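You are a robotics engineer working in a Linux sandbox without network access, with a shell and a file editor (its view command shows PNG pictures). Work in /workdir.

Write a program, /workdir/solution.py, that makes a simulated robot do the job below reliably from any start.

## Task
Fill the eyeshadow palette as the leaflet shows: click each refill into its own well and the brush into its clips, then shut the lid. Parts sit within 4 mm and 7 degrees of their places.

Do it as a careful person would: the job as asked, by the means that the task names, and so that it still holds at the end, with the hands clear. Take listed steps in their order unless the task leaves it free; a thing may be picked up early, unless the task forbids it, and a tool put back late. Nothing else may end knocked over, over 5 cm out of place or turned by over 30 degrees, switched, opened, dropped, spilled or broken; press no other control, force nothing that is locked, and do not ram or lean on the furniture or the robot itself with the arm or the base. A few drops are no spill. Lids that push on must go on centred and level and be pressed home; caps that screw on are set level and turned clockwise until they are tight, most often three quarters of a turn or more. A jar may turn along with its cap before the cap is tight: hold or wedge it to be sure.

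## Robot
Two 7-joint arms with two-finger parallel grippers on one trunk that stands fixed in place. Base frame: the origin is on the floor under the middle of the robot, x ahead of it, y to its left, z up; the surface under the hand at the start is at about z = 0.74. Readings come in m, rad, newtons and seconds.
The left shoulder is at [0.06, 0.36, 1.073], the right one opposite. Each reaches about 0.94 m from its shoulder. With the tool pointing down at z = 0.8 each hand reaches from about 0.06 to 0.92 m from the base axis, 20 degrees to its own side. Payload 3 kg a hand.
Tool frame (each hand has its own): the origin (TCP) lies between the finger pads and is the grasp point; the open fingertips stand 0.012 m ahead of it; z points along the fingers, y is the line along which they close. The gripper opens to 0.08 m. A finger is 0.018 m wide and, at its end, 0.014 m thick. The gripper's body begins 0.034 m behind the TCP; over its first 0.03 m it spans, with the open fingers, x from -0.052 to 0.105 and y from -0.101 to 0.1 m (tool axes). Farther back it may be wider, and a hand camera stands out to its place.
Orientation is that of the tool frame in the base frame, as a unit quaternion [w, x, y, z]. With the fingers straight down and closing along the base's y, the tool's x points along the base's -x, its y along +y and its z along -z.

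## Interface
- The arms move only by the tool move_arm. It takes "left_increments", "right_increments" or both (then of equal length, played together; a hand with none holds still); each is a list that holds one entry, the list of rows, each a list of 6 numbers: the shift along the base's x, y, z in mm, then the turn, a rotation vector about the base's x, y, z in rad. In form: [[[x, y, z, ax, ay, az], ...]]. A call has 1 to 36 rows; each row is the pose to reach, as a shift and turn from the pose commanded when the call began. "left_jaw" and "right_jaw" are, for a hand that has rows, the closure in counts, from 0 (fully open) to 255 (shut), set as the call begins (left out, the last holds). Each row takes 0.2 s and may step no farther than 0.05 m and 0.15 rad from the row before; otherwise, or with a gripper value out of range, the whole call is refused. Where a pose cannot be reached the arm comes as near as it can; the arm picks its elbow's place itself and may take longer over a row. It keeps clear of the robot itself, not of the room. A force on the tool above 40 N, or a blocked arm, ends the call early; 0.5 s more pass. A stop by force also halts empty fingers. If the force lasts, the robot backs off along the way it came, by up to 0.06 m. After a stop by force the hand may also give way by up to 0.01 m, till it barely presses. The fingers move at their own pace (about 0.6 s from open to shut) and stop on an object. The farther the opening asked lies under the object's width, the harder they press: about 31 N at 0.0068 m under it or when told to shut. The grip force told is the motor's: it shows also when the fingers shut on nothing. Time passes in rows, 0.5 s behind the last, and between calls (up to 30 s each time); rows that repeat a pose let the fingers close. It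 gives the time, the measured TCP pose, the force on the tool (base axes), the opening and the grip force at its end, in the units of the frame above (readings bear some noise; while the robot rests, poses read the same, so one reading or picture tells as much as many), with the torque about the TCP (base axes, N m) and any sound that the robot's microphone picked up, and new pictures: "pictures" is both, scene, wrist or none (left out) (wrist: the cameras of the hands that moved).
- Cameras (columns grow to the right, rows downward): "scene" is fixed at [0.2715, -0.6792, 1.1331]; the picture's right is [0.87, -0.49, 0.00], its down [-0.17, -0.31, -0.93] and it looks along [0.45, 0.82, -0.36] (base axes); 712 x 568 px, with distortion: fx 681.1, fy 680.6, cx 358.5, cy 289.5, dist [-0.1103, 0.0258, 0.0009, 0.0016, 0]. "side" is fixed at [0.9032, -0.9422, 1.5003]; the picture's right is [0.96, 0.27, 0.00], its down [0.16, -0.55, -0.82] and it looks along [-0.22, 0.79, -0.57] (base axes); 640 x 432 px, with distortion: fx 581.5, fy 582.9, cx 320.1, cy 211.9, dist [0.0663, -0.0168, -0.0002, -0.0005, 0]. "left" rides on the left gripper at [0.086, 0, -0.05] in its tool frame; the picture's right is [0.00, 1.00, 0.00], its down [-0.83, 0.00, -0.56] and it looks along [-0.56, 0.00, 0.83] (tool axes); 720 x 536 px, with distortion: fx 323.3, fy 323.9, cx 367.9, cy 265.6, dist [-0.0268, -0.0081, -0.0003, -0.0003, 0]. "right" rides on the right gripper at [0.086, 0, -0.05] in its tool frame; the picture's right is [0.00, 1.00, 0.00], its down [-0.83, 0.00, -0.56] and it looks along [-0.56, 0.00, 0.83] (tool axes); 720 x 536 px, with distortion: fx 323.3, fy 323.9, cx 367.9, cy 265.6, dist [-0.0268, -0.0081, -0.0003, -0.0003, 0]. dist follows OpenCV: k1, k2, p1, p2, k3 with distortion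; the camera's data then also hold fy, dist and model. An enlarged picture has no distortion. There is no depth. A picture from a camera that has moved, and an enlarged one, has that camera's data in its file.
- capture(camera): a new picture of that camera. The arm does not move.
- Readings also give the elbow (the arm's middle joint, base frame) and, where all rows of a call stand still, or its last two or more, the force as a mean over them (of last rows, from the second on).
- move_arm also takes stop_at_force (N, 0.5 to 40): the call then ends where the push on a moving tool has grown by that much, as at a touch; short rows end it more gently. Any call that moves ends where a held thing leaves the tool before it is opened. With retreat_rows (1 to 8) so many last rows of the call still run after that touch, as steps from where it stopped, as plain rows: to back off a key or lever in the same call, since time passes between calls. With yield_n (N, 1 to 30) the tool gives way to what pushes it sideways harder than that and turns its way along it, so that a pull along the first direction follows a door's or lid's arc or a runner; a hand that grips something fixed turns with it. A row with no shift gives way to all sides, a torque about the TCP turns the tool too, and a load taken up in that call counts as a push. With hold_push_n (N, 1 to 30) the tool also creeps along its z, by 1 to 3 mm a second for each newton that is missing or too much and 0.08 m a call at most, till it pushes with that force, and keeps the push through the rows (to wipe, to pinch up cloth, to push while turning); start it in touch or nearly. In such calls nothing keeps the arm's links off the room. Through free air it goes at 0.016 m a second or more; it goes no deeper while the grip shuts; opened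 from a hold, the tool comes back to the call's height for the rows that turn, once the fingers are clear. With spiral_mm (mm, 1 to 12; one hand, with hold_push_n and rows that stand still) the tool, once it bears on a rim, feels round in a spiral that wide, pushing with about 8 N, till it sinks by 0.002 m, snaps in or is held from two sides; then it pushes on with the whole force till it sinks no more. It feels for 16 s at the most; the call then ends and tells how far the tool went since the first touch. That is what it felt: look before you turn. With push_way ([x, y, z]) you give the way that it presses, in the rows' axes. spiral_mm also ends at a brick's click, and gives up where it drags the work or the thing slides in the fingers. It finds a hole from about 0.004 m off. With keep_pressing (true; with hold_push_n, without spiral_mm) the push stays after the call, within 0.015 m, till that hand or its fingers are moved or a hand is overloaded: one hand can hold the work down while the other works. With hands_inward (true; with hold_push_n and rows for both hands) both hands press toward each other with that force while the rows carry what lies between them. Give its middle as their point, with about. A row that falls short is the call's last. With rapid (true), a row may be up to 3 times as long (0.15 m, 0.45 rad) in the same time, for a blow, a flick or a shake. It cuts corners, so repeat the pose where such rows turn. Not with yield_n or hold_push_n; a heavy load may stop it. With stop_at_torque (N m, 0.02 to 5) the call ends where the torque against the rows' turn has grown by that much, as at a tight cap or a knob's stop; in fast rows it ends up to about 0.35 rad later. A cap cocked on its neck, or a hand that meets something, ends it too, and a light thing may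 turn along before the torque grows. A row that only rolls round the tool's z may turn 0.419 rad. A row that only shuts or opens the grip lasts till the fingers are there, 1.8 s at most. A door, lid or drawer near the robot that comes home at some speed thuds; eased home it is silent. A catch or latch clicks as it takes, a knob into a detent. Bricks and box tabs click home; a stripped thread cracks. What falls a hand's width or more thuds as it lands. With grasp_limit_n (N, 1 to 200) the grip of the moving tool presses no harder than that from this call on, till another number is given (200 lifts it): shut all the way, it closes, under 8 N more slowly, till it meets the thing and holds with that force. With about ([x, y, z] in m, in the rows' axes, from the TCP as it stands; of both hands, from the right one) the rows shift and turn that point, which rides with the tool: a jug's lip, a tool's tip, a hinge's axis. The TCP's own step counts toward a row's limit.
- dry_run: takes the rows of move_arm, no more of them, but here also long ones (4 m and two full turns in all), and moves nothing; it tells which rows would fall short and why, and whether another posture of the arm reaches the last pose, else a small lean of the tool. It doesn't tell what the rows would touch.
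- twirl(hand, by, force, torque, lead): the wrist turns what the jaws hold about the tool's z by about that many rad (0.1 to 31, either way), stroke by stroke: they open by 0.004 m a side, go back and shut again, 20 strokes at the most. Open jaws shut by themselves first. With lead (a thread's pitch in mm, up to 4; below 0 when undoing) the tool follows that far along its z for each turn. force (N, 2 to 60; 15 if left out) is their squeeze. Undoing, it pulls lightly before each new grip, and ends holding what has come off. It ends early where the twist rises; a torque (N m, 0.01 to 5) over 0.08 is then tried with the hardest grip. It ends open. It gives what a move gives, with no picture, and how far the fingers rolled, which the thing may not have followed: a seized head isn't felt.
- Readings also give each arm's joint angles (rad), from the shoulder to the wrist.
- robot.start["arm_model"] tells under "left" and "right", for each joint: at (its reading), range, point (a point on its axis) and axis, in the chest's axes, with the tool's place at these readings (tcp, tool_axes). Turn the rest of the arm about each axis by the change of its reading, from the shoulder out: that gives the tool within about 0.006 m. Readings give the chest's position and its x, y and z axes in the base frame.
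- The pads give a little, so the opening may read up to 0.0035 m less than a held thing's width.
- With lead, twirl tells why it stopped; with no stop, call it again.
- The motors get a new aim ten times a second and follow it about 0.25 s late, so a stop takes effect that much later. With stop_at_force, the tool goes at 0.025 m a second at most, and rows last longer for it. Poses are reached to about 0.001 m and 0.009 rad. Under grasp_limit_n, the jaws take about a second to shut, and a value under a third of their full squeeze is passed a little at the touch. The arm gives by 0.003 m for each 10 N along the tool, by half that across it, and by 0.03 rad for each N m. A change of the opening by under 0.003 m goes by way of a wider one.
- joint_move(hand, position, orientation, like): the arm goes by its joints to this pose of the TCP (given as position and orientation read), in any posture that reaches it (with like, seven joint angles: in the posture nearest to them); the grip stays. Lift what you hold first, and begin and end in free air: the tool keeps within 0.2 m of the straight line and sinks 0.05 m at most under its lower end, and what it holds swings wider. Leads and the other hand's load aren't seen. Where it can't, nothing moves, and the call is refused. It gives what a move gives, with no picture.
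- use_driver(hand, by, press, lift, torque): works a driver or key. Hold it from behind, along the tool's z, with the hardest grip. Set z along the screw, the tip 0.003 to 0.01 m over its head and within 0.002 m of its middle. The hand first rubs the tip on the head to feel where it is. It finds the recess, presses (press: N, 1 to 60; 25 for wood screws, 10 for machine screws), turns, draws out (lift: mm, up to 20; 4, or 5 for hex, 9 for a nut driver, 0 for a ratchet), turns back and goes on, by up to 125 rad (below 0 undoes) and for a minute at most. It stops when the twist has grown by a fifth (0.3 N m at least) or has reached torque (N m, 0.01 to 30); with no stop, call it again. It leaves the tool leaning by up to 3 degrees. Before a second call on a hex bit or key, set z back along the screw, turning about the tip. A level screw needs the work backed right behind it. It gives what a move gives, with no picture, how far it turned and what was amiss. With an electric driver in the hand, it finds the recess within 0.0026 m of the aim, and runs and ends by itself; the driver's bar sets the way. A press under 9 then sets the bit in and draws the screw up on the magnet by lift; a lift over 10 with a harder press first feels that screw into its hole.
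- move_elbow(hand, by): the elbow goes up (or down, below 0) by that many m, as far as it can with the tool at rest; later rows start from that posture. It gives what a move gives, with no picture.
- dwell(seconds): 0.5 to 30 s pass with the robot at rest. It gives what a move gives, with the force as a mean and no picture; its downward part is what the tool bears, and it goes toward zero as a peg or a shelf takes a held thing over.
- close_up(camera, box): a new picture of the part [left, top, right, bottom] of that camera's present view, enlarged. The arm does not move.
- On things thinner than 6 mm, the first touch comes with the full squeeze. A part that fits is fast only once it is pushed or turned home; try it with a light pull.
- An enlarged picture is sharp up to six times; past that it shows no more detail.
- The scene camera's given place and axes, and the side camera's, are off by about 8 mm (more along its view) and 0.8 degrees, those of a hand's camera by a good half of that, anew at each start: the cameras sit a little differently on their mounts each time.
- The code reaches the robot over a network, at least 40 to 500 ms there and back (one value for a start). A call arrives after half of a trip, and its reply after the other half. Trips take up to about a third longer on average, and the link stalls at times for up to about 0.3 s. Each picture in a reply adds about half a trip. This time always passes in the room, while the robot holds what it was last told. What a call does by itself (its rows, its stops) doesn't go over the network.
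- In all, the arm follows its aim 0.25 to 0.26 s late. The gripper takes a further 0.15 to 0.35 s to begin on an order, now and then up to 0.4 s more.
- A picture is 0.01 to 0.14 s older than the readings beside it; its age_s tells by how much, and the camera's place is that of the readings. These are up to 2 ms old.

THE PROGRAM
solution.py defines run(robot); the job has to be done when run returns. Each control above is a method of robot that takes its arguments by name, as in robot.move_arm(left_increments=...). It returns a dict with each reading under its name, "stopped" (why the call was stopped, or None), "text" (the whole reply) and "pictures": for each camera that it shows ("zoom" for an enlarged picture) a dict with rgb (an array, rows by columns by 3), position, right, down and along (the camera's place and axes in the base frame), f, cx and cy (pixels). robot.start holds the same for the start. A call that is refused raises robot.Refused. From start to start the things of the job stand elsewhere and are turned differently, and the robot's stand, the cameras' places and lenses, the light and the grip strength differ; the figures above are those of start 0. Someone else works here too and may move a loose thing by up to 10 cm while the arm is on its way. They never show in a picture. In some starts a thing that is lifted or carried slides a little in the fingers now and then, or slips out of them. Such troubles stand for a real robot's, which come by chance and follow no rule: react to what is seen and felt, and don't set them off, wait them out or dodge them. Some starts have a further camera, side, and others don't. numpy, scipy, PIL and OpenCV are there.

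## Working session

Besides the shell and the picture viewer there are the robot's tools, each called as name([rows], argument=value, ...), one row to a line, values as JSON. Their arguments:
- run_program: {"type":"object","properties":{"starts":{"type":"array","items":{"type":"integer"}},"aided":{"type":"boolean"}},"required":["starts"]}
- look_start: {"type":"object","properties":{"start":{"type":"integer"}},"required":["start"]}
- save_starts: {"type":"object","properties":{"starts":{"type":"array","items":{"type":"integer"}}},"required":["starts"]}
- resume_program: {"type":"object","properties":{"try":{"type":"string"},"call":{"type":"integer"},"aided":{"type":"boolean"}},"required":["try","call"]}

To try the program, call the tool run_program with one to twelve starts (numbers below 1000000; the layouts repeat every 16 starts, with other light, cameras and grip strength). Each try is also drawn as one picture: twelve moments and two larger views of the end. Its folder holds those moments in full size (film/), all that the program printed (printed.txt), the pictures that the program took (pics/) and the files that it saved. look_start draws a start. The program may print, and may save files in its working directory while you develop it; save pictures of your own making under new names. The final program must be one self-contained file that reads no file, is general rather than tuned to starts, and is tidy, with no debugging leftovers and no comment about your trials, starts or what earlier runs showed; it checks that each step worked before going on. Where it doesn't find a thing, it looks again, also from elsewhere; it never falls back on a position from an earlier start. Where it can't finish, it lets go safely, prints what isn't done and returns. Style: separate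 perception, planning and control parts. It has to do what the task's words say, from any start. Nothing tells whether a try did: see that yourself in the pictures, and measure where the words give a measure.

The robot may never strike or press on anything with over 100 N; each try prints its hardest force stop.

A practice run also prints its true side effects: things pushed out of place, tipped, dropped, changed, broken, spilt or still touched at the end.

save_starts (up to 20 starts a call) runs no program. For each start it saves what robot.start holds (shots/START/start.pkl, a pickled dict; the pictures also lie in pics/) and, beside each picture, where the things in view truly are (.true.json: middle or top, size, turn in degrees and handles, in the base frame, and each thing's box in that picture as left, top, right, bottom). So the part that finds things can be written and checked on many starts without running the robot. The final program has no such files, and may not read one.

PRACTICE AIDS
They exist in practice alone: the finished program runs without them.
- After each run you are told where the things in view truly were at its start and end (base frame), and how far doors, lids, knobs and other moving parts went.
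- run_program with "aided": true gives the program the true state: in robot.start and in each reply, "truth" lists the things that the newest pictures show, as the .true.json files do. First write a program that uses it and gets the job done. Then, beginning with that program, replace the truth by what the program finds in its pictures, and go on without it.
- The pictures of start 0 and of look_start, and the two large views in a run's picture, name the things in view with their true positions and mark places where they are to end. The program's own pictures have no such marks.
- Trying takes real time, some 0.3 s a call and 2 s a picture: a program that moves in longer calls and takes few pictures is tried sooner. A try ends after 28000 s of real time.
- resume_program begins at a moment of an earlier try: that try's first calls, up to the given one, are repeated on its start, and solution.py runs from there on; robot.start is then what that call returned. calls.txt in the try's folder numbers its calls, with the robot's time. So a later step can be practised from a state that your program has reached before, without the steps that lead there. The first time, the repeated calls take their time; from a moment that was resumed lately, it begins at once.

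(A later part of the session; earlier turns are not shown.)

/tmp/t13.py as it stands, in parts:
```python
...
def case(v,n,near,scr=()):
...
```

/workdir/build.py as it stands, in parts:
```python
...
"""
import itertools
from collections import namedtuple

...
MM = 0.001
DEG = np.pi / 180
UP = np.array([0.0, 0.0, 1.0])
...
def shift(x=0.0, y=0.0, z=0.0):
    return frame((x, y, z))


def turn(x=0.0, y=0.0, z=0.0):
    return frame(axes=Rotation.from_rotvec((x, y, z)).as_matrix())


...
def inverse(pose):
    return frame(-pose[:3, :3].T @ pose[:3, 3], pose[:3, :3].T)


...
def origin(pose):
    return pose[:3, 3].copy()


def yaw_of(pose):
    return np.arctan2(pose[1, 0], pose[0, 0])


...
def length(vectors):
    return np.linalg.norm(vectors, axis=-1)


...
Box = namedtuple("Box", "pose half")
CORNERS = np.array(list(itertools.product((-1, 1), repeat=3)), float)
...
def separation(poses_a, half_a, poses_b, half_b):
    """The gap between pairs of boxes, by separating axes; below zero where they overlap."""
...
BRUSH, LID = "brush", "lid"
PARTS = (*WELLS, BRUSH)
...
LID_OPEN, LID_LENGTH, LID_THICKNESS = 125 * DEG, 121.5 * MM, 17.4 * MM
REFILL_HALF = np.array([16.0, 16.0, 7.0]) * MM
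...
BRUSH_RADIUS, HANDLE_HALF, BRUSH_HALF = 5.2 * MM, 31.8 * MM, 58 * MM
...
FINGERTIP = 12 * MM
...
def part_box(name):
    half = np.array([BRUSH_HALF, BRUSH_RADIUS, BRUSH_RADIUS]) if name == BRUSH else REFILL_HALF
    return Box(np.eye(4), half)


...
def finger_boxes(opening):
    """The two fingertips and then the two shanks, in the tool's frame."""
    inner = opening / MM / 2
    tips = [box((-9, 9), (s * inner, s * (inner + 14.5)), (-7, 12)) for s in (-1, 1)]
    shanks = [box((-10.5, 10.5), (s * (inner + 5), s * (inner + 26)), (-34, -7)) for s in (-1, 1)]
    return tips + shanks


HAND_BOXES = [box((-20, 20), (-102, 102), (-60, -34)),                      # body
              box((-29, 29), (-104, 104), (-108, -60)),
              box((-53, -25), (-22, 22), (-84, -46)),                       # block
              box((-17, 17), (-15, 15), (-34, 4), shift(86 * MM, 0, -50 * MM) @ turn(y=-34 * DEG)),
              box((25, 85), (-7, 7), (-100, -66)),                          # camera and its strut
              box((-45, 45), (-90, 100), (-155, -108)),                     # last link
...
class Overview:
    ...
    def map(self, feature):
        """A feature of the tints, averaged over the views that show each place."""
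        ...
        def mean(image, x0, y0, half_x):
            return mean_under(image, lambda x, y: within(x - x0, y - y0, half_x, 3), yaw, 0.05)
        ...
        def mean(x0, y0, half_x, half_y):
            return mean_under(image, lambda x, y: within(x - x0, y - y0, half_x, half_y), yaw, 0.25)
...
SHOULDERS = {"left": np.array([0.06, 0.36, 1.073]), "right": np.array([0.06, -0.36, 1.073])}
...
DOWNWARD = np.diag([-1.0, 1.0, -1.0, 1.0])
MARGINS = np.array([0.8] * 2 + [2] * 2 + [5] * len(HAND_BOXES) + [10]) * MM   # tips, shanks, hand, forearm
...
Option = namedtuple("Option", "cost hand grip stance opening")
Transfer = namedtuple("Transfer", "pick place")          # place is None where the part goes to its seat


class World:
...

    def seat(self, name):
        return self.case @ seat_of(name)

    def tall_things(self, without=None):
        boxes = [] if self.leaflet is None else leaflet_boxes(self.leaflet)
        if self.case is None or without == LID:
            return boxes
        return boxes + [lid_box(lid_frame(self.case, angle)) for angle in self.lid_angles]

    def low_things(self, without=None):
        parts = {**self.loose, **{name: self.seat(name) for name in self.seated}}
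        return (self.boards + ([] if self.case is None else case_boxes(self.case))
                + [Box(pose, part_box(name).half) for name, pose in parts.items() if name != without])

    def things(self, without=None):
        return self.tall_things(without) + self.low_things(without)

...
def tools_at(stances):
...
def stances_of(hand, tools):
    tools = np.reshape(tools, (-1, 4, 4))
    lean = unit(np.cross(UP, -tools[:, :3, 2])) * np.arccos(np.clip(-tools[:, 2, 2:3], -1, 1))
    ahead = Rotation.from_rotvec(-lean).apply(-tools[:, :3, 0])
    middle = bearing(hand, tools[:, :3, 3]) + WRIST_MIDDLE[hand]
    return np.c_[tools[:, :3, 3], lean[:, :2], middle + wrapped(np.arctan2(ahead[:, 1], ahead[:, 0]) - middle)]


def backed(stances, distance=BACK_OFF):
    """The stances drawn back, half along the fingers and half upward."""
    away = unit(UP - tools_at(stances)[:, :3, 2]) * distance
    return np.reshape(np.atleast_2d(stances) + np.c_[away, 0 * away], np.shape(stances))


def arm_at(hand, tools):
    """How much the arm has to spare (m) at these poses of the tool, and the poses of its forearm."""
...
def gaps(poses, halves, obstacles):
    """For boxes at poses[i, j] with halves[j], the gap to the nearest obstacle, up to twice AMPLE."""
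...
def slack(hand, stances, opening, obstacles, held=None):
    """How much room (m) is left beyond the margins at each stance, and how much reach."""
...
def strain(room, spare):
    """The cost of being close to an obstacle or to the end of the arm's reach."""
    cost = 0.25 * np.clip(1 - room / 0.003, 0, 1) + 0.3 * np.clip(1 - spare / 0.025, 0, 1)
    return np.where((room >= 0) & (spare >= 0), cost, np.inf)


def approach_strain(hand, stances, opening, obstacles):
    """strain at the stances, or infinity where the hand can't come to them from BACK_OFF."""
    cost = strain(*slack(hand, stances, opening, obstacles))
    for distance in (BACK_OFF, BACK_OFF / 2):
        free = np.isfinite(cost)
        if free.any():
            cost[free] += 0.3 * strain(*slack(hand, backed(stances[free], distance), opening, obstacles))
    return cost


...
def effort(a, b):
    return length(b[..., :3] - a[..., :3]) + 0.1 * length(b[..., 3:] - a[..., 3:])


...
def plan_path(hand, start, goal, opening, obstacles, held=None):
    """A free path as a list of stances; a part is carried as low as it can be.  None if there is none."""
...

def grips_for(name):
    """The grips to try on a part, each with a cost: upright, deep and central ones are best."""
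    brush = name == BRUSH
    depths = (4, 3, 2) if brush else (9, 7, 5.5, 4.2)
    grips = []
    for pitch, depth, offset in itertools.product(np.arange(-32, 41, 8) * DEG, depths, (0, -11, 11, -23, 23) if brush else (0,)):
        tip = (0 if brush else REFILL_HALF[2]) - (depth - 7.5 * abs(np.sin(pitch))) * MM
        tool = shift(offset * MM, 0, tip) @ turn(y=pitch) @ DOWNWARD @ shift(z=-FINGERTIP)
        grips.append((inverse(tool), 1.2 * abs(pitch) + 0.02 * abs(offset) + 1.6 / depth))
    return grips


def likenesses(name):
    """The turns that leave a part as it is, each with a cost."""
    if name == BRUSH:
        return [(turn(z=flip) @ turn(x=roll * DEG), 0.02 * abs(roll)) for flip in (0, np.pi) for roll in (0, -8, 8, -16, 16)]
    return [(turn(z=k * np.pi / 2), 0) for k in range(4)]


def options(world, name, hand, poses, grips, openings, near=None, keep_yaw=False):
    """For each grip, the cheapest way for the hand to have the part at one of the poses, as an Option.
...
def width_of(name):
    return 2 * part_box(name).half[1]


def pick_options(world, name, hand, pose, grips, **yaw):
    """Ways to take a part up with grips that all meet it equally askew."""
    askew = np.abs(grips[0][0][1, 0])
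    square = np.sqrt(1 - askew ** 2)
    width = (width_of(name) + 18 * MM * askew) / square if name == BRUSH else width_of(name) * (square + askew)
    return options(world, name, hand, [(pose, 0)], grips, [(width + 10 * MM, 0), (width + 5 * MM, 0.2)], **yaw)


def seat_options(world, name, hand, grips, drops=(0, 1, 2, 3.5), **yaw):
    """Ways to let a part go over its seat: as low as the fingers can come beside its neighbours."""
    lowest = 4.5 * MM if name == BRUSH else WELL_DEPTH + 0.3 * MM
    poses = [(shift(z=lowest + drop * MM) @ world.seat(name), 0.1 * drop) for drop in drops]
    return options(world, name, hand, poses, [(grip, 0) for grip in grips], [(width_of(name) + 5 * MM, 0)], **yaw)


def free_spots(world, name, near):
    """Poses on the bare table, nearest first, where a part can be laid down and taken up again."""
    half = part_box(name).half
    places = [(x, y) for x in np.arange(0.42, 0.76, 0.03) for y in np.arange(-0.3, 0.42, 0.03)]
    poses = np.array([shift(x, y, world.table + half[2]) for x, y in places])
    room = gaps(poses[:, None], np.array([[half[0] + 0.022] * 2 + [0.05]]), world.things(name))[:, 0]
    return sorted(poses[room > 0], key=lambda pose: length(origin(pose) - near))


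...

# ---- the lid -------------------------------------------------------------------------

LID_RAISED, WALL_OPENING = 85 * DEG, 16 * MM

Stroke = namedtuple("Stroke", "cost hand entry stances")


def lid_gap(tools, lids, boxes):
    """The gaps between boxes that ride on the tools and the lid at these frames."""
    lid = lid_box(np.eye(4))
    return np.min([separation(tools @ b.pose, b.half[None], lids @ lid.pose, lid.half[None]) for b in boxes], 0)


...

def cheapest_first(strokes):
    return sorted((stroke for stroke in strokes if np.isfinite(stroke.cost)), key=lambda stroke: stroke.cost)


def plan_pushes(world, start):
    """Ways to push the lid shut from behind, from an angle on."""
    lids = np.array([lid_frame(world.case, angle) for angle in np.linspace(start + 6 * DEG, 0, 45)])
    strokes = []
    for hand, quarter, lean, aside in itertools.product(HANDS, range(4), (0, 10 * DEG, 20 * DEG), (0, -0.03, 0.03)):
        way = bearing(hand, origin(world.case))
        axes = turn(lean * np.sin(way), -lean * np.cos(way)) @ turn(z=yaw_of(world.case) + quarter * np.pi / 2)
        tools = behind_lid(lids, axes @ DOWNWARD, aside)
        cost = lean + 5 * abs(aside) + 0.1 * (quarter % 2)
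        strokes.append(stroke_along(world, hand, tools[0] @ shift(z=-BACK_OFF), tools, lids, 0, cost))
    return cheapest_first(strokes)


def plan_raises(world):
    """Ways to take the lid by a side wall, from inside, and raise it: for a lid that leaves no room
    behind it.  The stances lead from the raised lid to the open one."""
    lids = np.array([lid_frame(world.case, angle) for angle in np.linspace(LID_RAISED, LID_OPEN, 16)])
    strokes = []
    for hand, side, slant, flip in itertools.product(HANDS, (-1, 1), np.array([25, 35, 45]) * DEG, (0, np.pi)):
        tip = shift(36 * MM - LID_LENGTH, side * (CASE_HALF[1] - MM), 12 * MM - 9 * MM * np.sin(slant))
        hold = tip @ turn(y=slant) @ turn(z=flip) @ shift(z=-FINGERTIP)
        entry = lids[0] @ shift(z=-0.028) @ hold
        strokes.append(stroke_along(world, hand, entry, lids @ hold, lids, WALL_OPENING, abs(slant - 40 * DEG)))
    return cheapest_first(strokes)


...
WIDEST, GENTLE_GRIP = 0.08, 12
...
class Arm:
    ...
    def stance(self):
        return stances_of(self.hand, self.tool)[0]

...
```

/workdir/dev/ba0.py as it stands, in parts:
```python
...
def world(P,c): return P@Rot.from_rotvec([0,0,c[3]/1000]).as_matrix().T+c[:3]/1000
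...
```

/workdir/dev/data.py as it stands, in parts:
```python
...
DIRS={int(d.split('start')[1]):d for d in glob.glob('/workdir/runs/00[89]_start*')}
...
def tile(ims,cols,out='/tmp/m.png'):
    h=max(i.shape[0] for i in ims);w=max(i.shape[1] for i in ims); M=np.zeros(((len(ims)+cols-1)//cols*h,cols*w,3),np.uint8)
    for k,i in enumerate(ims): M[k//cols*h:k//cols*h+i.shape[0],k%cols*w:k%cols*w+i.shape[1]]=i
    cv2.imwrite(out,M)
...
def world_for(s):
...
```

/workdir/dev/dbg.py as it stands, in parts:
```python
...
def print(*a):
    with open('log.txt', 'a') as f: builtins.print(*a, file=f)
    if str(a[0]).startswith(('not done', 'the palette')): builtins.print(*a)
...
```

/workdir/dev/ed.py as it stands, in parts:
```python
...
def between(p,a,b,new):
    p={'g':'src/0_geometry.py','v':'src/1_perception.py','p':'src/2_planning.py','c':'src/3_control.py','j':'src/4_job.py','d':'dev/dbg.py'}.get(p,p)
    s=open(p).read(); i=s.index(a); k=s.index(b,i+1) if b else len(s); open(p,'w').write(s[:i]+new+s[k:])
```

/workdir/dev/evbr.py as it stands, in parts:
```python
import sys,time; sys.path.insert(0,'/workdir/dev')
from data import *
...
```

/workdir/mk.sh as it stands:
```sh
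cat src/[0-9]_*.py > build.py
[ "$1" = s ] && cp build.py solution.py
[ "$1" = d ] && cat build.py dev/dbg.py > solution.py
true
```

```bash
cd /workdir; cat > /tmp/e.py <<'E'
import sys; sys.path.insert(0,'/workdir/dev'); from ed import *
sub('g','import itertools\nfrom collections import namedtuple','import copy\nimport itertools\nfrom collections import namedtuple')
sub('p','''Transfer = namedtuple("Transfer", "pick place")          # place is None where the part goes to its seat
''','''Transfer = namedtuple("Transfer", "pick attitudes")     # how the part is laid down; None if it goes to its seat
Shove = namedtuple("Shove", "cost hand stance way from_above")
Stroke = namedtuple("Stroke", "cost hand entry stances")
''')
sub('p','''
Stroke = namedtuple("Stroke", "cost hand entry stances")


def lid_gap''','''

def lid_gap''')
sub('p','''    def seat(self, name):
''','''    def with_lid(self, *angles):
        other = copy.copy(self)
        other.lid_angles = angles
        return other

    def seat(self, name):
''')
between('p','def grips_for(name):','def likenesses','''UPRIGHT = [(np.eye(4), 0)]
FROM_SIDE = UPRIGHT + [(turn(y=tilt * DEG), 0.4) for tilt in (-10, 10)]
FROM_BACK = [(turn(y=np.pi / 2) @ attitude, cost) for attitude, cost in FROM_SIDE] + [(turn(x=np.pi), 5)]


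def grip_at(name, pitch, depth, offset):
    """The grip that reaches so many mm under a refill's top or the brush's axis, so far from its middle."""
    tip = (0 if name == BRUSH else REFILL_HALF[2]) - (depth - 7.5 * abs(np.sin(pitch))) * MM
    return inverse(shift(offset * MM, 0, tip) @ turn(y=pitch) @ DOWNWARD @ shift(z=-FINGERTIP))


def grips_for(name):
    """The grips to try on a part, each with a cost: upright, deep and central ones are best."""
    depths, offsets = ((4, 3, 2), (0, -11, 11, -23, 23, -42, 42)) if name == BRUSH else ((9, 7, 5.5, 4.2), (0,))
    return [(grip_at(name, pitch, depth, offset), 1.2 * abs(pitch) + 1.6 / depth + 0.02 * abs(offset))
            for pitch, depth, offset in itertools.product(np.arange(-32, 41, 8) * DEG, depths, offsets)]


def corner_grips(name):
    """Grips over an edge of a refill, with which it can lie flat as well as stand on its side."""
    return [(grip_at(name, pitch * DEG, depth, np.sign(pitch) * offset), 1.6 / depth + 0.03 * offset)
            for pitch, depth, offset in itertools.product((-38, -30, 38, 46), (10, 8), (4, 8, 11))]


''')
between('p','def pick_options(','def seat_options(','''def pick_options(world, name, hand, poses, grips, **yaw):
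    openings = [(width_of(name) + 10 * MM, 0), (width_of(name) + 5 * MM, 0.2)]
    return options(world, name, hand, poses, grips, openings, **yaw)


''')
between('p','def free_spots(','# ---- the lid','''def free_spots(world, name):
    """Places on the bare table where a part can be laid down, and taken up again for its seat."""
    room = part_box(name).half[0] + 0.025
    shoulder = SHOULDERS["left" if world.case[1, 3] > 0 else "right"]
    places = np.array([shift(x, y, world.table) for x in np.arange(0.42, 0.72, 0.03) for y in np.arange(-0.3, 0.4, 0.03)
                       if np.hypot(x - shoulder[0], y - shoulder[1]) < 0.74])[:, None]
    tall = world.with_lid(LID_OPEN, *world.lid_angles).tall_things()
    free = np.minimum(gaps(places, np.array([[room, room, 0.05]]), world.low_things(name)),
                      gaps(places, np.array([[0.1, 0.1, 0.25]]), tall)) > 0
    return places[free]


def resting(name, spot, attitude):
    """The pose of a part so turned, with its lowest point just above a spot."""
    return shift(z=np.abs(attitude[2, :3]) @ part_box(name).half + 0.5 * MM) @ spot @ attitude


def rest_options(world, name, hand, grips, attitudes, near):
    """For each grip, a way to lay a part down on the table in one of the attitudes, not far from a stance."""
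    def detour(spot):
        return length(origin(spot) - near[:3]) + length(origin(spot) - origin(world.case))

    spots = sorted(free_spots(world, name), key=detour)
    poses = [(resting(name, spot @ turn(z=yaw), attitude), cost + detour(spot))
             for spot in spots[:3] + spots[6:30:8] for yaw in np.arange(0, 360, 30) * DEG for attitude, cost in attitudes]
    if not poses:
        return [Option(np.inf, hand, grip, near, WIDEST) for grip in grips]
    return options(world, name, hand, poses, [(grip, 0) for grip in grips], [(width_of(name) + 8 * MM, 0)], near)


def rated_picks(world, name, hand, grips, tried, near=None):
    """Ways to take a part up where it lies; those that were tried before cost more."""
    picks = pick_options(world, name, hand, [(world.loose[name], 0)], grips, near=near)
    return [pick._replace(cost=pick.cost + 0.6 * sum(hand == old.hand and effort(old.stance, pick.stance) < 0.02
                                                     for old in tried)) for pick in picks]


def plan_relay(world, name, tried):
    """The pick after which a part can be laid down in the open, a quarter turn nearer to upright if it
    has fallen over.  None if there is none."""
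    facing = 1 if name == BRUSH else world.loose[name][2, 2]
    grips, attitudes = (grips_for(name), UPRIGHT) if facing > 0.6 else (corner_grips(name), FROM_SIDE)
    if facing < -0.6:
        grips, attitudes = [(grip @ turn(x=np.pi), cost) for grip, cost in grips + grips_for(name)[16:20]], FROM_BACK
    best = np.inf, None
    for hand in HANDS:
        picks = cheapest_first(rated_picks(world, name, hand, grips, tried))[:4 if facing > 0.6 else None]
        if picks:
            places = rest_options(world, name, hand, [pick.grip for pick in picks], attitudes, picks[0].stance)
            for pick, place in zip(picks, places):
                if pick.cost + place.cost < best[0]:
                    best = pick.cost + place.cost, Transfer(pick, attitudes)
    return best[1]


def plan_transfer(world, name, busy, tried):
    """The next pick of a loose part: for its seat if one grip serves both ends well, otherwise for a
    spot from which one does.  None if no hand can take it up."""
    if name != BRUSH and world.loose[name][2, 2] <= 0.6:
        return plan_relay(world, name, tried)
    grips = grips_for(name)
    picks, places = [], []
    for hand in HANDS:
        places += seat_options(world, name, hand, [grip for grip, _ in grips])
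        near = min(places[-len(grips):], key=lambda place: place.cost).stance
        picks += rated_picks(world, name, hand, grips, tried, near)
    pick_costs = np.array([pick.cost + 0.1 * (pick.hand != busy) for pick in picks])
    place_costs = np.array([place.cost for place in places])
    direct = pick_costs + place_costs
    in_two_goes = pick_costs.min() + (place_costs + [cost for _, cost in grips] * len(HANDS)).min() + 0.3
    relay = plan_relay(world, name, tried) if direct.min() > in_two_goes else None
    return relay or (Transfer(picks[direct.argmin()], None) if np.isfinite(direct.min()) else None)


# ---- pressing and shoving with shut fingers ------------------------------------------

def leaning_tools(most, step):
    """Axes of the tool at all yaws and leaning all ways up to an angle, with a cost for each."""
    leans = [lean for lean in itertools.product(np.arange(-most, most + 1, step) * DEG, repeat=2)
             if np.hypot(*lean) <= (most + step / 2) * DEG]
    tools = tools_at([(0, 0, 0, *lean, yaw) for lean in leans for yaw in np.arange(0, 360, 15) * DEG])
    return tools, np.arccos(np.clip(-tools[:, 2, 2], -1, 1)) + np.abs(tools[:, 2, :2]).min(1)


def tips_on_top(name, pose, axes):
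    """The poses at which the lowest part of the fingertips is just above the middle of a part's top."""
    half = part_box(name).half
    rise = half[2] if name == BRUSH else half[np.abs(pose[2, :3]).argmax()] / np.abs(pose[2, :3]).max()
    lowest = np.c_[-np.clip(axes[:, 2, :2] / 0.03, -1, 1) * [8 * MM, 13 * MM], np.full(len(axes), FINGERTIP)]
    tools = axes.copy()
    tools[:, :3, 3] = origin(pose) + (rise + 2 * MM) * UP - (axes[:, :3, :3] @ lowest[..., None])[..., 0]
    return tools


def tips_beside_brush(pose, way, axes):
    """The poses at which the fingertips stand low behind the brush, to rake it this way."""
    corners = (CORNERS * [9, 14.5, 3] + [0, 0, 9]) * MM @ axes[:, :3, :3].transpose(0, 2, 1)
    tools = axes.copy()
    tools[:, :3, 3] = origin(pose) - np.outer(BRUSH_RADIUS + 2 * MM + (corners @ way).max(1), way)
    tools[:, 2, 3] -= 3 * MM + corners[..., 2].min(1)
    return tools


def plan_press(world, name, stances_now, busy):
    """The hand and stance with which to press on a part; None for both if there are none."""
    axes, costs = leaning_tools(32, 8)
    best = np.inf, None, None
    for hand in HANDS:
        stances = stances_of(hand, tips_on_top(name, world.loose[name], axes))
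        cost = (costs + approach_strain(hand, stances, 0, world.obstacles(name)) + 0.3 * (hand != busy)
                + 0.02 * np.abs(stances[:, 5] - stances_now[hand][5]))
        if cost.min() < best[0]:
            best = cost.min(), hand, stances[cost.argmin()]
    return best[1:]


def worth_of_shove(world, name, way):
    """What it costs to take a part up after it has slid along a way; infinity if it would hit something."""
    pose = world.loose[name]
    path = np.array([shift(*way * share + 1.5 * MM * UP) @ pose for share in np.linspace(0, 1, 12)])[:, None]
    room = gaps(path, part_box(name).half[None], world.things(name))[:, 0]
    if room.min() < min(room[0], 2 * MM) - 0.5 * MM:
        return np.inf
    ends = [shift(*way * share) @ pose @ turn(z=yaw) for share, yaw in ((0.75, -0.15), (1, 0.15))]
    grips = [(grip, cost) for grip, cost in grips_for(name) if cost < 0.85]
    picks = [min(pick.cost for hand in HANDS for pick in pick_options(world, name, hand, [(end, 0)], grips)) for end in ends]
    nearer = length(origin(ends[1])[:2] - [0.5, 0]) - length(origin(pose)[:2] - [0.5, 0])
    return np.mean(np.minimum(picks, 3 + 10 * nearer)) + 3 * length(way)


def plan_shove(world, name):
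    """How to bring out a part that no grip reaches: by dragging it with the fingertips on its top, or
    by raking the brush sideways.  None if it can't be done."""
    pose, obstacles = world.loose[name], world.obstacles(name)
    turns = np.arange(0, 360, 90 if name == BRUSH else 20)
    best = Shove(np.inf, *[None] * 4)
    for turned in turns:
        heading = (turn(z=yaw_of(pose) + turned * DEG))[:3, 0]
        from_above = name != BRUSH or turned % 180 == 0
        axes, costs = leaning_tools(50, 10) if from_above else leaning_tools(12, 6)
        tools = tips_on_top(name, pose, axes) if from_above else tips_beside_brush(pose, heading, axes)
        ways = [(worth_of_shove(world, name, heading * distance), heading * distance) for distance in (0.04, 0.08, 0.135)]
        for hand in HANDS if min(worth for worth, _ in ways) < best.cost else ():
            stances = stances_of(hand, tools)
            cost = costs + approach_strain(hand, stances, 0, obstacles) + 0.5 * from_above
            done = 0 * heading
            for worth, way in ways:
                for step in np.linspace(done, way, 4)[1:]:
                    free = np.isfinite(cost)
                    cost[free] += 0.1 * strain(*slack(hand, stances[free] + np.r_[step, 0, 0, 0], 0, obstacles)) if free.any() else 0
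                done = way
                if cost.min() + worth < best.cost:
                    best = Shove(cost.min() + worth, hand, stances[cost.argmin()], way, from_above)
    return best if np.isfinite(best.cost) else None


''')
between('p','def cheapest_first(strokes):','def plan_pushes','')
sub('p','''def approach_strain(''','''def cheapest_first(plans):
    return sorted((plan for plan in plans if np.isfinite(plan.cost)), key=lambda plan: plan.cost)


def approach_strain(''')
sub('p','12 * MM - 9 * MM * np.sin(slant))','13 * MM - 9 * MM * np.sin(slant))')
sub('p','def plan_raises(world):','def plan_swings(world):')
sub('p','''    """Ways to take the lid by a side wall, from inside, and raise it: for a lid that leaves no room
    behind it.  The stances lead from the raised lid to the open one."""''','''    """Ways to hold the lid by a side wall, from inside, all the way from raised to open."""''')
E
python3 /tmp/e.py; sh mk.sh; cat > /tmp/t9.py <<'E'
import sys; sys.path.insert(0,'/workdir/dev')
from data import *
import time
def desc(o):
    g=S.inverse(o.grip); return f"{o.hand[0]}(p{np.degrees(np.arctan2(-g[0,2],-g[2,2])):.0f} c{o.cost:.1f})"
def sim(w,n):
    o=f' {n[:3]}:'
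    for k in range(5):
        w.lid_angles=[S.LID_OPEN]
        tr=S.plan_transfer(w,n,'left',[])
        if tr is None and S.plan_swings(w):
            tr=S.plan_relay(w.with_lid(S.LID_RAISED),n,[])
            if tr: o+='LID '; w.lid_angles=[S.LID_RAISED]
        if tr is None:
            t0=time.time(); sh=S.plan_shove(w,n)
            if sh is None: o+='NONE'; break
            o+=f'SHOVE({sh.hand[0]} c{sh.cost:.1f} {sh.way[:2]} lean{np.degrees(sh.stance[3:5]).round()} top{sh.from_above} {time.time()-t0:.0f}s)'; w.loose[n]=S.shift(*sh.way)@w.loose[n]; continue
        p=tr.pick; o+=desc(p)
        end=S.rest_options(w,n,p.hand,[p.grip],tr.attitudes,p.stance)[0] if tr.attitudes else S.seat_options(w,n,p.hand,[p.grip])[0]
        path=S.plan_path(end.hand,S.backed(p.stance),S.backed(end.stance),.032,w.obstacles(n),S.Box(p.grip,S.part_box(n).half))
        o+='!nopath' if path is None else (f'h{max(p[2] for p in path):.2f}' if max(p[2] for p in path)>.83 else '')
        if not tr.attitudes: break
        w.loose[n]=S.tools_at(end.stance)[0]@p.grip; o+=f'>z{w.loose[n][2,2]:.1f} '
    w.loose[n]=w.seat(n); h,st=S.plan_press(w,n,S.PARKED,'left')
    if h is None: o+='NOPRESS'
    elif S.length(st[3:5])>.1: o+=f'P{np.degrees(S.length(st[3:5])):.0f}'
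    w.loose.pop(n); w.seated.append(n); return o
if __name__=='__main__':
  for s in (map(int,sys.argv[1:]) if sys.argv[1:] else sorted(DIRS)):
    w=world_for(s); w.wall=.6; t0=time.time()
    print(s,''.join(sim(w,n) for n in S.PARTS),round(time.time()-t0),flush=True)
E
(python3 /tmp/t9.py 16 17 18 19 20 21 22 23 > /tmp/a.txt 2>&1 &  python3 /tmp/t9.py 24 25 26 27 28 29 30 31 > /tmp/b.txt 2>&1; wait); cat /tmp/a.txt /tmp/b.txt
```

```text
16  pur:l(p-8 c0.5) pin:r(p16 c1.0) cre:l(p-0 c0.4) tea:r(p-0 c0.2) bro:l(p-0 c0.5) ora:l(p-0 c0.4) bru:r(p-0 c0.9) 3
17  pur:l(p-0 c0.4) pin:r(p-0 c0.5) cre:l(p-0 c0.4) tea:r(p-0 c0.2) bro:l(p-0 c0.4) ora:l(p-0 c0.4) bru:l(p-0 c0.7) 2
18  pur:l(p-0 c0.5) pin:l(p-0 c0.4) cre:LID l(p-0 c0.2)h0.90>z1.0 l(p-0 c0.4) tea:r(p-0 c0.2) bro:l(p-0 c0.6) ora:l(p-0 c0.4) bru:l(p-0 c0.7) 4
19  pur:l(p-16 c0.7) pin:r(p-8 c0.9) cre:l(p-0 c0.4) tea:l(p-0 c0.2) bro:SHOVE(l c4.7 [-0.04  -0.005] lean[-20. -30.] topTrue 1s)SHOVE(l c1.4 [-0.078  0.018] lean[-20. -20.] topTrue 1s)l(p-0 c0.4) ora:l(p24 c1.3) bru:NONE 4
20  pur:l(p-0 c0.2) pin:l(p-0 c0.4)h0.90 cre:l(p-0 c0.6) tea:r(p-0 c0.2)h0.90 bro:l(p-0 c0.4) ora:l(p-0 c0.4) bru:r(p24 c2.3)h0.90 3
21  pur:r(p-0 c0.2)P8 pin:r(p-0 c0.4) cre:l(p-0 c0.4) tea:r(p-0 c0.2) bro:l(p-0 c0.4) ora:l(p-0 c0.4) bru:r(p-0 c0.7) 2
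22  pur:l(p-0 c0.2) pin:r(p-0 c0.4) cre:l(p-0 c0.4) tea:r(p-0 c0.2) bro:l(p-0 c0.4) ora:l(p-0 c0.4) bru:r(p-0 c0.7) 2
23  pur:l(p8 c0.5)>z1.0 r(p-0 c0.2) pin:r(p-0 c0.4)P8 cre:LID l(p-0 c0.2)>z1.0 r(p-0 c0.4) tea:r(p-0 c0.2) bro:l(p-0 c0.4)h0.85 ora:l(p-0 c0.4)h0.90 bru:l(p-0 c0.8) 3
24  pur:l(p-0 c0.2) pin:r(p8 c0.7) cre:l(p-0 c0.4) tea:l(p40 c1.3) bro:l(p40 c1.4)>z1.0 l(p-0 c0.4) ora:l(p-0 c0.4) bru:l(p-0 c0.9) 2
25  pur:l(p-8 c0.4)P8 pin:l(p-0 c0.4) cre:l(p-0 c0.4) tea:r(p-0 c0.2) bro:l(p-0 c0.4) ora:l(p-8 c0.8) bru:r(p-0 c0.7) 2
26  pur:l(p-0 c0.4) pin:r(p-8 c0.8) cre:l(p-0 c0.4) tea:r(p-0 c0.2) bro:l(p-0 c0.5) ora:l(p-0 c0.6) bru:r(p-0 c0.7) 2
27  pur:l(p-0 c0.2) pin:l(p-0 c0.4) cre:l(p-0 c0.4) tea:r(p-0 c0.5)h0.90 bro:l(p-0 c0.4) ora:l(p-0 c0.4) bru:r(p-0 c0.6) 3
28  pur:l(p-8 c0.5) pin:l(p-0 c0.5)h0.85 cre:l(p-0 c0.4) tea:r(p-0 c0.2)h0.85 bro:l(p-0 c0.4) ora:l(p-24 c1.1) bru:l(p-0 c0.6) 3
Traceback (most recent call last):
  File "/tmp/t9.py", line 31, in <module>
    print(s,''.join(sim(w,n) for n in S.PARTS),round(time.time()-t0),flush=True)
            ~~~~~~~^^^^^^^^^^^^^^^^^^^^^^^^^^^
  File "/tmp/t9.py", line 31, in <genexpr>
    print(s,''.join(sim(w,n) for n in S.PARTS),round(time.time()-t0),flush=True)
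                    ~~~^^^^^
  File "/tmp/t9.py", line 21, in sim
    o+='!nopath' if path is None else (f'h{max(p[2] for p in path):.2f}' if max(p[2] for p in path)>.83 else '')
                                                                            ~~~^^^^^^^^^^^^^^^^^^^^
ValueError: max() iterable argument is empty
```

```bash
cd /workdir; cat > /tmp/h4.py <<'E'
exec(open('/tmp/h1.py').read().split("for s,n in")[0])
w=world_for(19); n='brush'; pose=w.loose[n]; w.wall=.62
for m in PARTS[:6]: w.loose.pop(m); w.seated.append(m)
print(len(plan_swings(w)), len(free_spots(w,n)))
w=w.with_lid(LID_RAISED); ob=w.obstacles(n)
print([len(cheapest_first(rated_picks(w,n,h,grips_for(n),[]))) for h in HANDS])
for off,p in((42,0),(42,8),(42,16),(42,24),(23,0),(23,8),(23,16)):
    T=pose@turn(z=np.pi)@turn(z=np.pi)@inverse(grip_at(n,p*DEG,3,-off))
    for T in (T, pose@turn(z=np.pi)@inverse(grip_at(n,-p*DEG,3,off))):
        bs=finger_boxes(.0154)+HAND_BOXES; o=''
        for k,b in enumerate(bs):
            g=[separation((T@b.pose)[None],b.half[None],x.pose[None],x.half[None])[0]-MARGINS[k] for x in ob]
            if min(g)<0: o+=f' b{k}/o{np.argmin(g)}:{min(g)*1000:.0f}'
        print(off,p,origin(T),o,[round(arm_at(h,T[None])[0][0]*1000) for h in HANDS],[slack(h,stances_of(h,T),.0154,ob)[0] for h in HANDS])
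w=world_for(29); w.wall=.6
sys.path.insert(0,'/tmp'); import t9
for n in PARTS:
    tr=plan_transfer(w,n,'left',[]); print(n,tr and (t9.desc(tr.pick),tr.attitudes is None), [round(min(o.cost for o in seat_options(w,n,h,[g for g,_ in grips_for(n)])),2) for h in HANDS])
    w.loose.pop(n); w.seated.append(n)
E
python3 /tmp/h4.py
```

```text
15 60
[0, 0]
42 0 [0.772 0.073 0.754]  b7/o0:-24 b8/o0:-0 [19, -45] [array([-0.024]), array([-1.])]
42 0 [0.772 0.073 0.754]  b7/o3:-12 [19, -45] [array([-0.012]), array([-1.])]
42 8 [0.77  0.073 0.755]  b7/o0:-12 [44, -23] [array([-0.012]), array([-1.])]
42 8 [0.77  0.073 0.755]  b7/o3:-12 b8/o3:-3 [44, -23] [array([-0.012]), array([-1.])]
42 16 [0.769 0.073 0.756]  [66, -3] [array([-0.028]), array([-1.])]
42 16 [0.769 0.073 0.756]  b7/o3:-12 b8/o3:-3 [66, -3] [array([-0.028]), array([-1.])]
42 24 [0.767 0.073 0.757]  b9/o3:-9 b10/o3:-1 [84, 14] [array([-0.032]), array([-0.009])]
42 24 [0.767 0.073 0.757]  b7/o3:-11 b8/o3:-4 b9/o3:-9 b10/o3:-1 [84, 14] [array([-0.032]), array([-0.011])]
23 0 [0.753 0.073 0.754]  b7/o0:-13 [37, -30] [array([-0.013]), array([-1.])]
23 0 [0.753 0.073 0.754]  b7/o3:-12 b8/o3:-3 [37, -30] [array([-0.012]), array([-1.])]
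23 8 [0.751 0.073 0.755]  [62, -7] [array([-0.011]), array([-1.])]
23 8 [0.751 0.073 0.755]  b7/o3:-12 b8/o3:-4 [62, -7] [array([-0.012]), array([-1.])]
23 16 [0.75  0.073 0.756]  b6/o3:-3 b9/o3:-6 [81, 12] [array([-0.025]), array([-0.006])]
23 16 [0.75  0.073 0.756]  b7/o3:-11 b8/o3:-4 b9/o3:-6 [83, 12] [array([-0.025]), array([-0.011])]
purple ('l(p-0 c0.2)', True) [np.float64(0.0), np.float64(0.21)]
pink ('r(p-0 c0.2)', False) [np.float64(0.22), np.float64(0.42)]
cream ('l(p-24 c1.5)', True) [np.float64(0.47), np.float64(0.42)]
teal ('r(p8 c0.5)', True) [np.float64(0.0), np.float64(0.0)]
brown None [np.float64(0.22), np.float64(0.22)]
orange ('l(p-0 c0.5)', True) [np.float64(0.31), np.float64(0.22)]
brush ('r(p-16 c1.7)', True) [np.float64(0.29), np.float64(0.29)]
```

```bash
cd /workdir; cat > /tmp/e.py <<'E'
import sys; sys.path.insert(0,'/workdir/dev'); from ed import *
sub('p','''    shoulder = SHOULDERS["left" if world.case[1, 3] > 0 else "right"]
    places = np.array([shift(x, y, world.table) for x in np.arange(0.42, 0.72, 0.03) for y in np.arange(-0.3, 0.4, 0.03)
                       if np.hypot(x - shoulder[0], y - shoulder[1]) < 0.74])[:, None]
''','''    places = np.array([[shift(x, y, world.table)] for x in np.arange(0.42, 0.72, 0.03) for y in np.arange(-0.36, 0.4, 0.03)])
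''')
sub('p','''        return length(origin(spot) - near[:3]) + length(origin(spot) - origin(world.case))
''','''        farthest = max(length((origin(spot) - shoulder)[:2]) for shoulder in SHOULDERS.values())
        return length(origin(spot) - near[:3]) + length(origin(spot) - origin(world.case)) + 4 * max(farthest - 0.74, 0)
''')
sub('p','''* len(HANDS)).min() + 0.3
    relay = plan_relay(world, name, tried) if direct.min() > in_two_goes else None
''','''* len(HANDS)).min()
    relay = plan_relay(world, name, tried) if direct.min() > in_two_goes + 0.45 + 0.3 * len(tried) else None
''')
sub('p','''        tools = tips_on_top(name, pose, axes) if from_above else tips_beside_brush(pose, heading, axes)
''','''        tools = tips_on_top(name, pose, axes) if from_above else tips_beside_brush(pose, heading, axes)
        if name == BRUSH and from_above:
            tools = np.concatenate([shift(*heading * ahead) @ tools for ahead in (0.038, 0.02, -0.02)])
            costs = np.tile(costs + 2 * np.abs(axes[:, :3, 2] @ np.cross(UP, heading)), 3)
''')
E
python3 /tmp/e.py; sh mk.sh; (python3 /tmp/t9.py 19 20 > /tmp/a.txt 2>&1 &  python3 /tmp/t9.py 29 30 31 > /tmp/b.txt 2>&1; wait); cat /tmp/a.txt /tmp/b.txt
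```

```text
19  pur:l(p-16 c0.7) pin:r(p-8 c0.9) cre:l(p-0 c0.4) tea:l(p-0 c0.2) bro:SHOVE(l c4.7 [-0.04  -0.005] lean[-20. -30.] topTrue 1s)SHOVE(l c1.4 [-0.078  0.018] lean[-20. -20.] topTrue 1s)l(p-0 c0.4) ora:l(p24 c1.3) bru:NONE 5
20  pur:l(p-0 c0.2) pin:l(p-0 c0.4)h0.90 cre:l(p-0 c0.6) tea:r(p-0 c0.2)h0.90 bro:l(p-0 c0.4) ora:l(p-0 c0.4) bru:r(p24 c2.3)h0.90 4
29  pur:l(p-0 c0.2) pin:r(p-0 c0.2)h0.90>z1.0 l(p-0 c0.4) cre:l(p-24 c1.5)P11 tea:r(p8 c0.5)h0.90 bro:SHOVE(l c2.1 [-0.079  0.011] lean[-10. -40.] topTrue 1s)l(p-0 c1.0) ora:l(p-0 c0.5) bru:r(p-16 c1.7)h0.90 4
30  pur:l(p-0 c0.2) pin:r(p16 c1.3) cre:l(p-0 c0.4) tea:r(p-0 c0.2)h0.85 bro:l(p-0 c0.4) ora:l(p-0 c0.4) bru:SHOVE(l c1.2 [-0.08  0.  ] lean[  0. -12.] topFalse 1s)l(p-0 c0.7) 6
31  pur:l(p16 c0.8)h0.90 pin:r(p-8 c0.6)P8 cre:l(p-0 c0.2)h0.85>z1.0 r(p-0 c0.4) tea:l(p-0 c0.3) bro:l(p-0 c0.4)h0.90 ora:SHOVE(l c1.2 [0.006 0.04 ] lean[-10.  10.] topTrue 1s)l(p-0 c0.4)h0.90 bru:r(p-0 c0.7) 4
```

```bash
cd /workdir; cat > /tmp/h4.py <<'E'
exec(open('/tmp/h1.py').read().split("for s,n in")[0])
w=world_for(19); n='brush'; pose=w.loose[n]; w.wall=.62
for m in PARTS[:6]: w.loose.pop(m); w.seated.append(m)
ob=w.obstacles(n); heading=pose[:3,0]
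print([worth_of_shove(w,n,heading*d) for d in(.04,.08,.135,.2)])
axes,costs=leaning_tools(50,10); T=tips_on_top(n,pose,axes)
for a in(.045,.038,.02):
  for h in HANDS:
    st=stances_of(h,shift(*heading*a)@T)
    o=[]
    for d in (0,.01,.02,.04,.08,.135):
        r,s=slack(h,st+np.r_[heading*d,0,0,0],0,ob); o.append(np.minimum(r,s))
    o=np.array(o); ap=np.isfinite(approach_strain(h,st,0,ob)); i=o[:4].min(0).argmax()
    print(a,h,ap.sum(),(o>0).sum(1),(o[:,i]*1000).round(1),np.degrees(st[i,3:]).round())
E
python3 /tmp/h4.py
```

```text
[np.float64(2.7482409558848344), np.float64(2.5094623249304444), inf, inf]
0.045 left 0 [  0   2   5  52 170 352] [-1.7  0.2  0.1  3.2  2.9  3.2] [  20.  -40. -150.]
0.045 right 0 [  0   2   5  39 155 335] [-1.7  0.2  0.1  3.2  2.9  3.2] [ 20. -40. 210.]
0.038 left 0 [  0   2   2  26 153 325] [-0.2 -2.6 -2.8 -1.1  3.8  3. ] [  40.  -30. -120.]
0.038 right 0 [  0   2   2  19 136 311] [-2.7 -2.9 -2.9 -2.1 -0.7  3.3] [ 50. -10. -90.]
0.02 left 5 [  5   4   0   4  91 258] [ 0.9  0.9 -1.3 -2.8 -3.   3.3] [  40.  -30. -120.]
0.02 right 11 [ 11   3   0   4  79 242] [-0.5 -0.5 -2.7 -2.9 -2.3  3.6] [ 50. -10. -90.]
```

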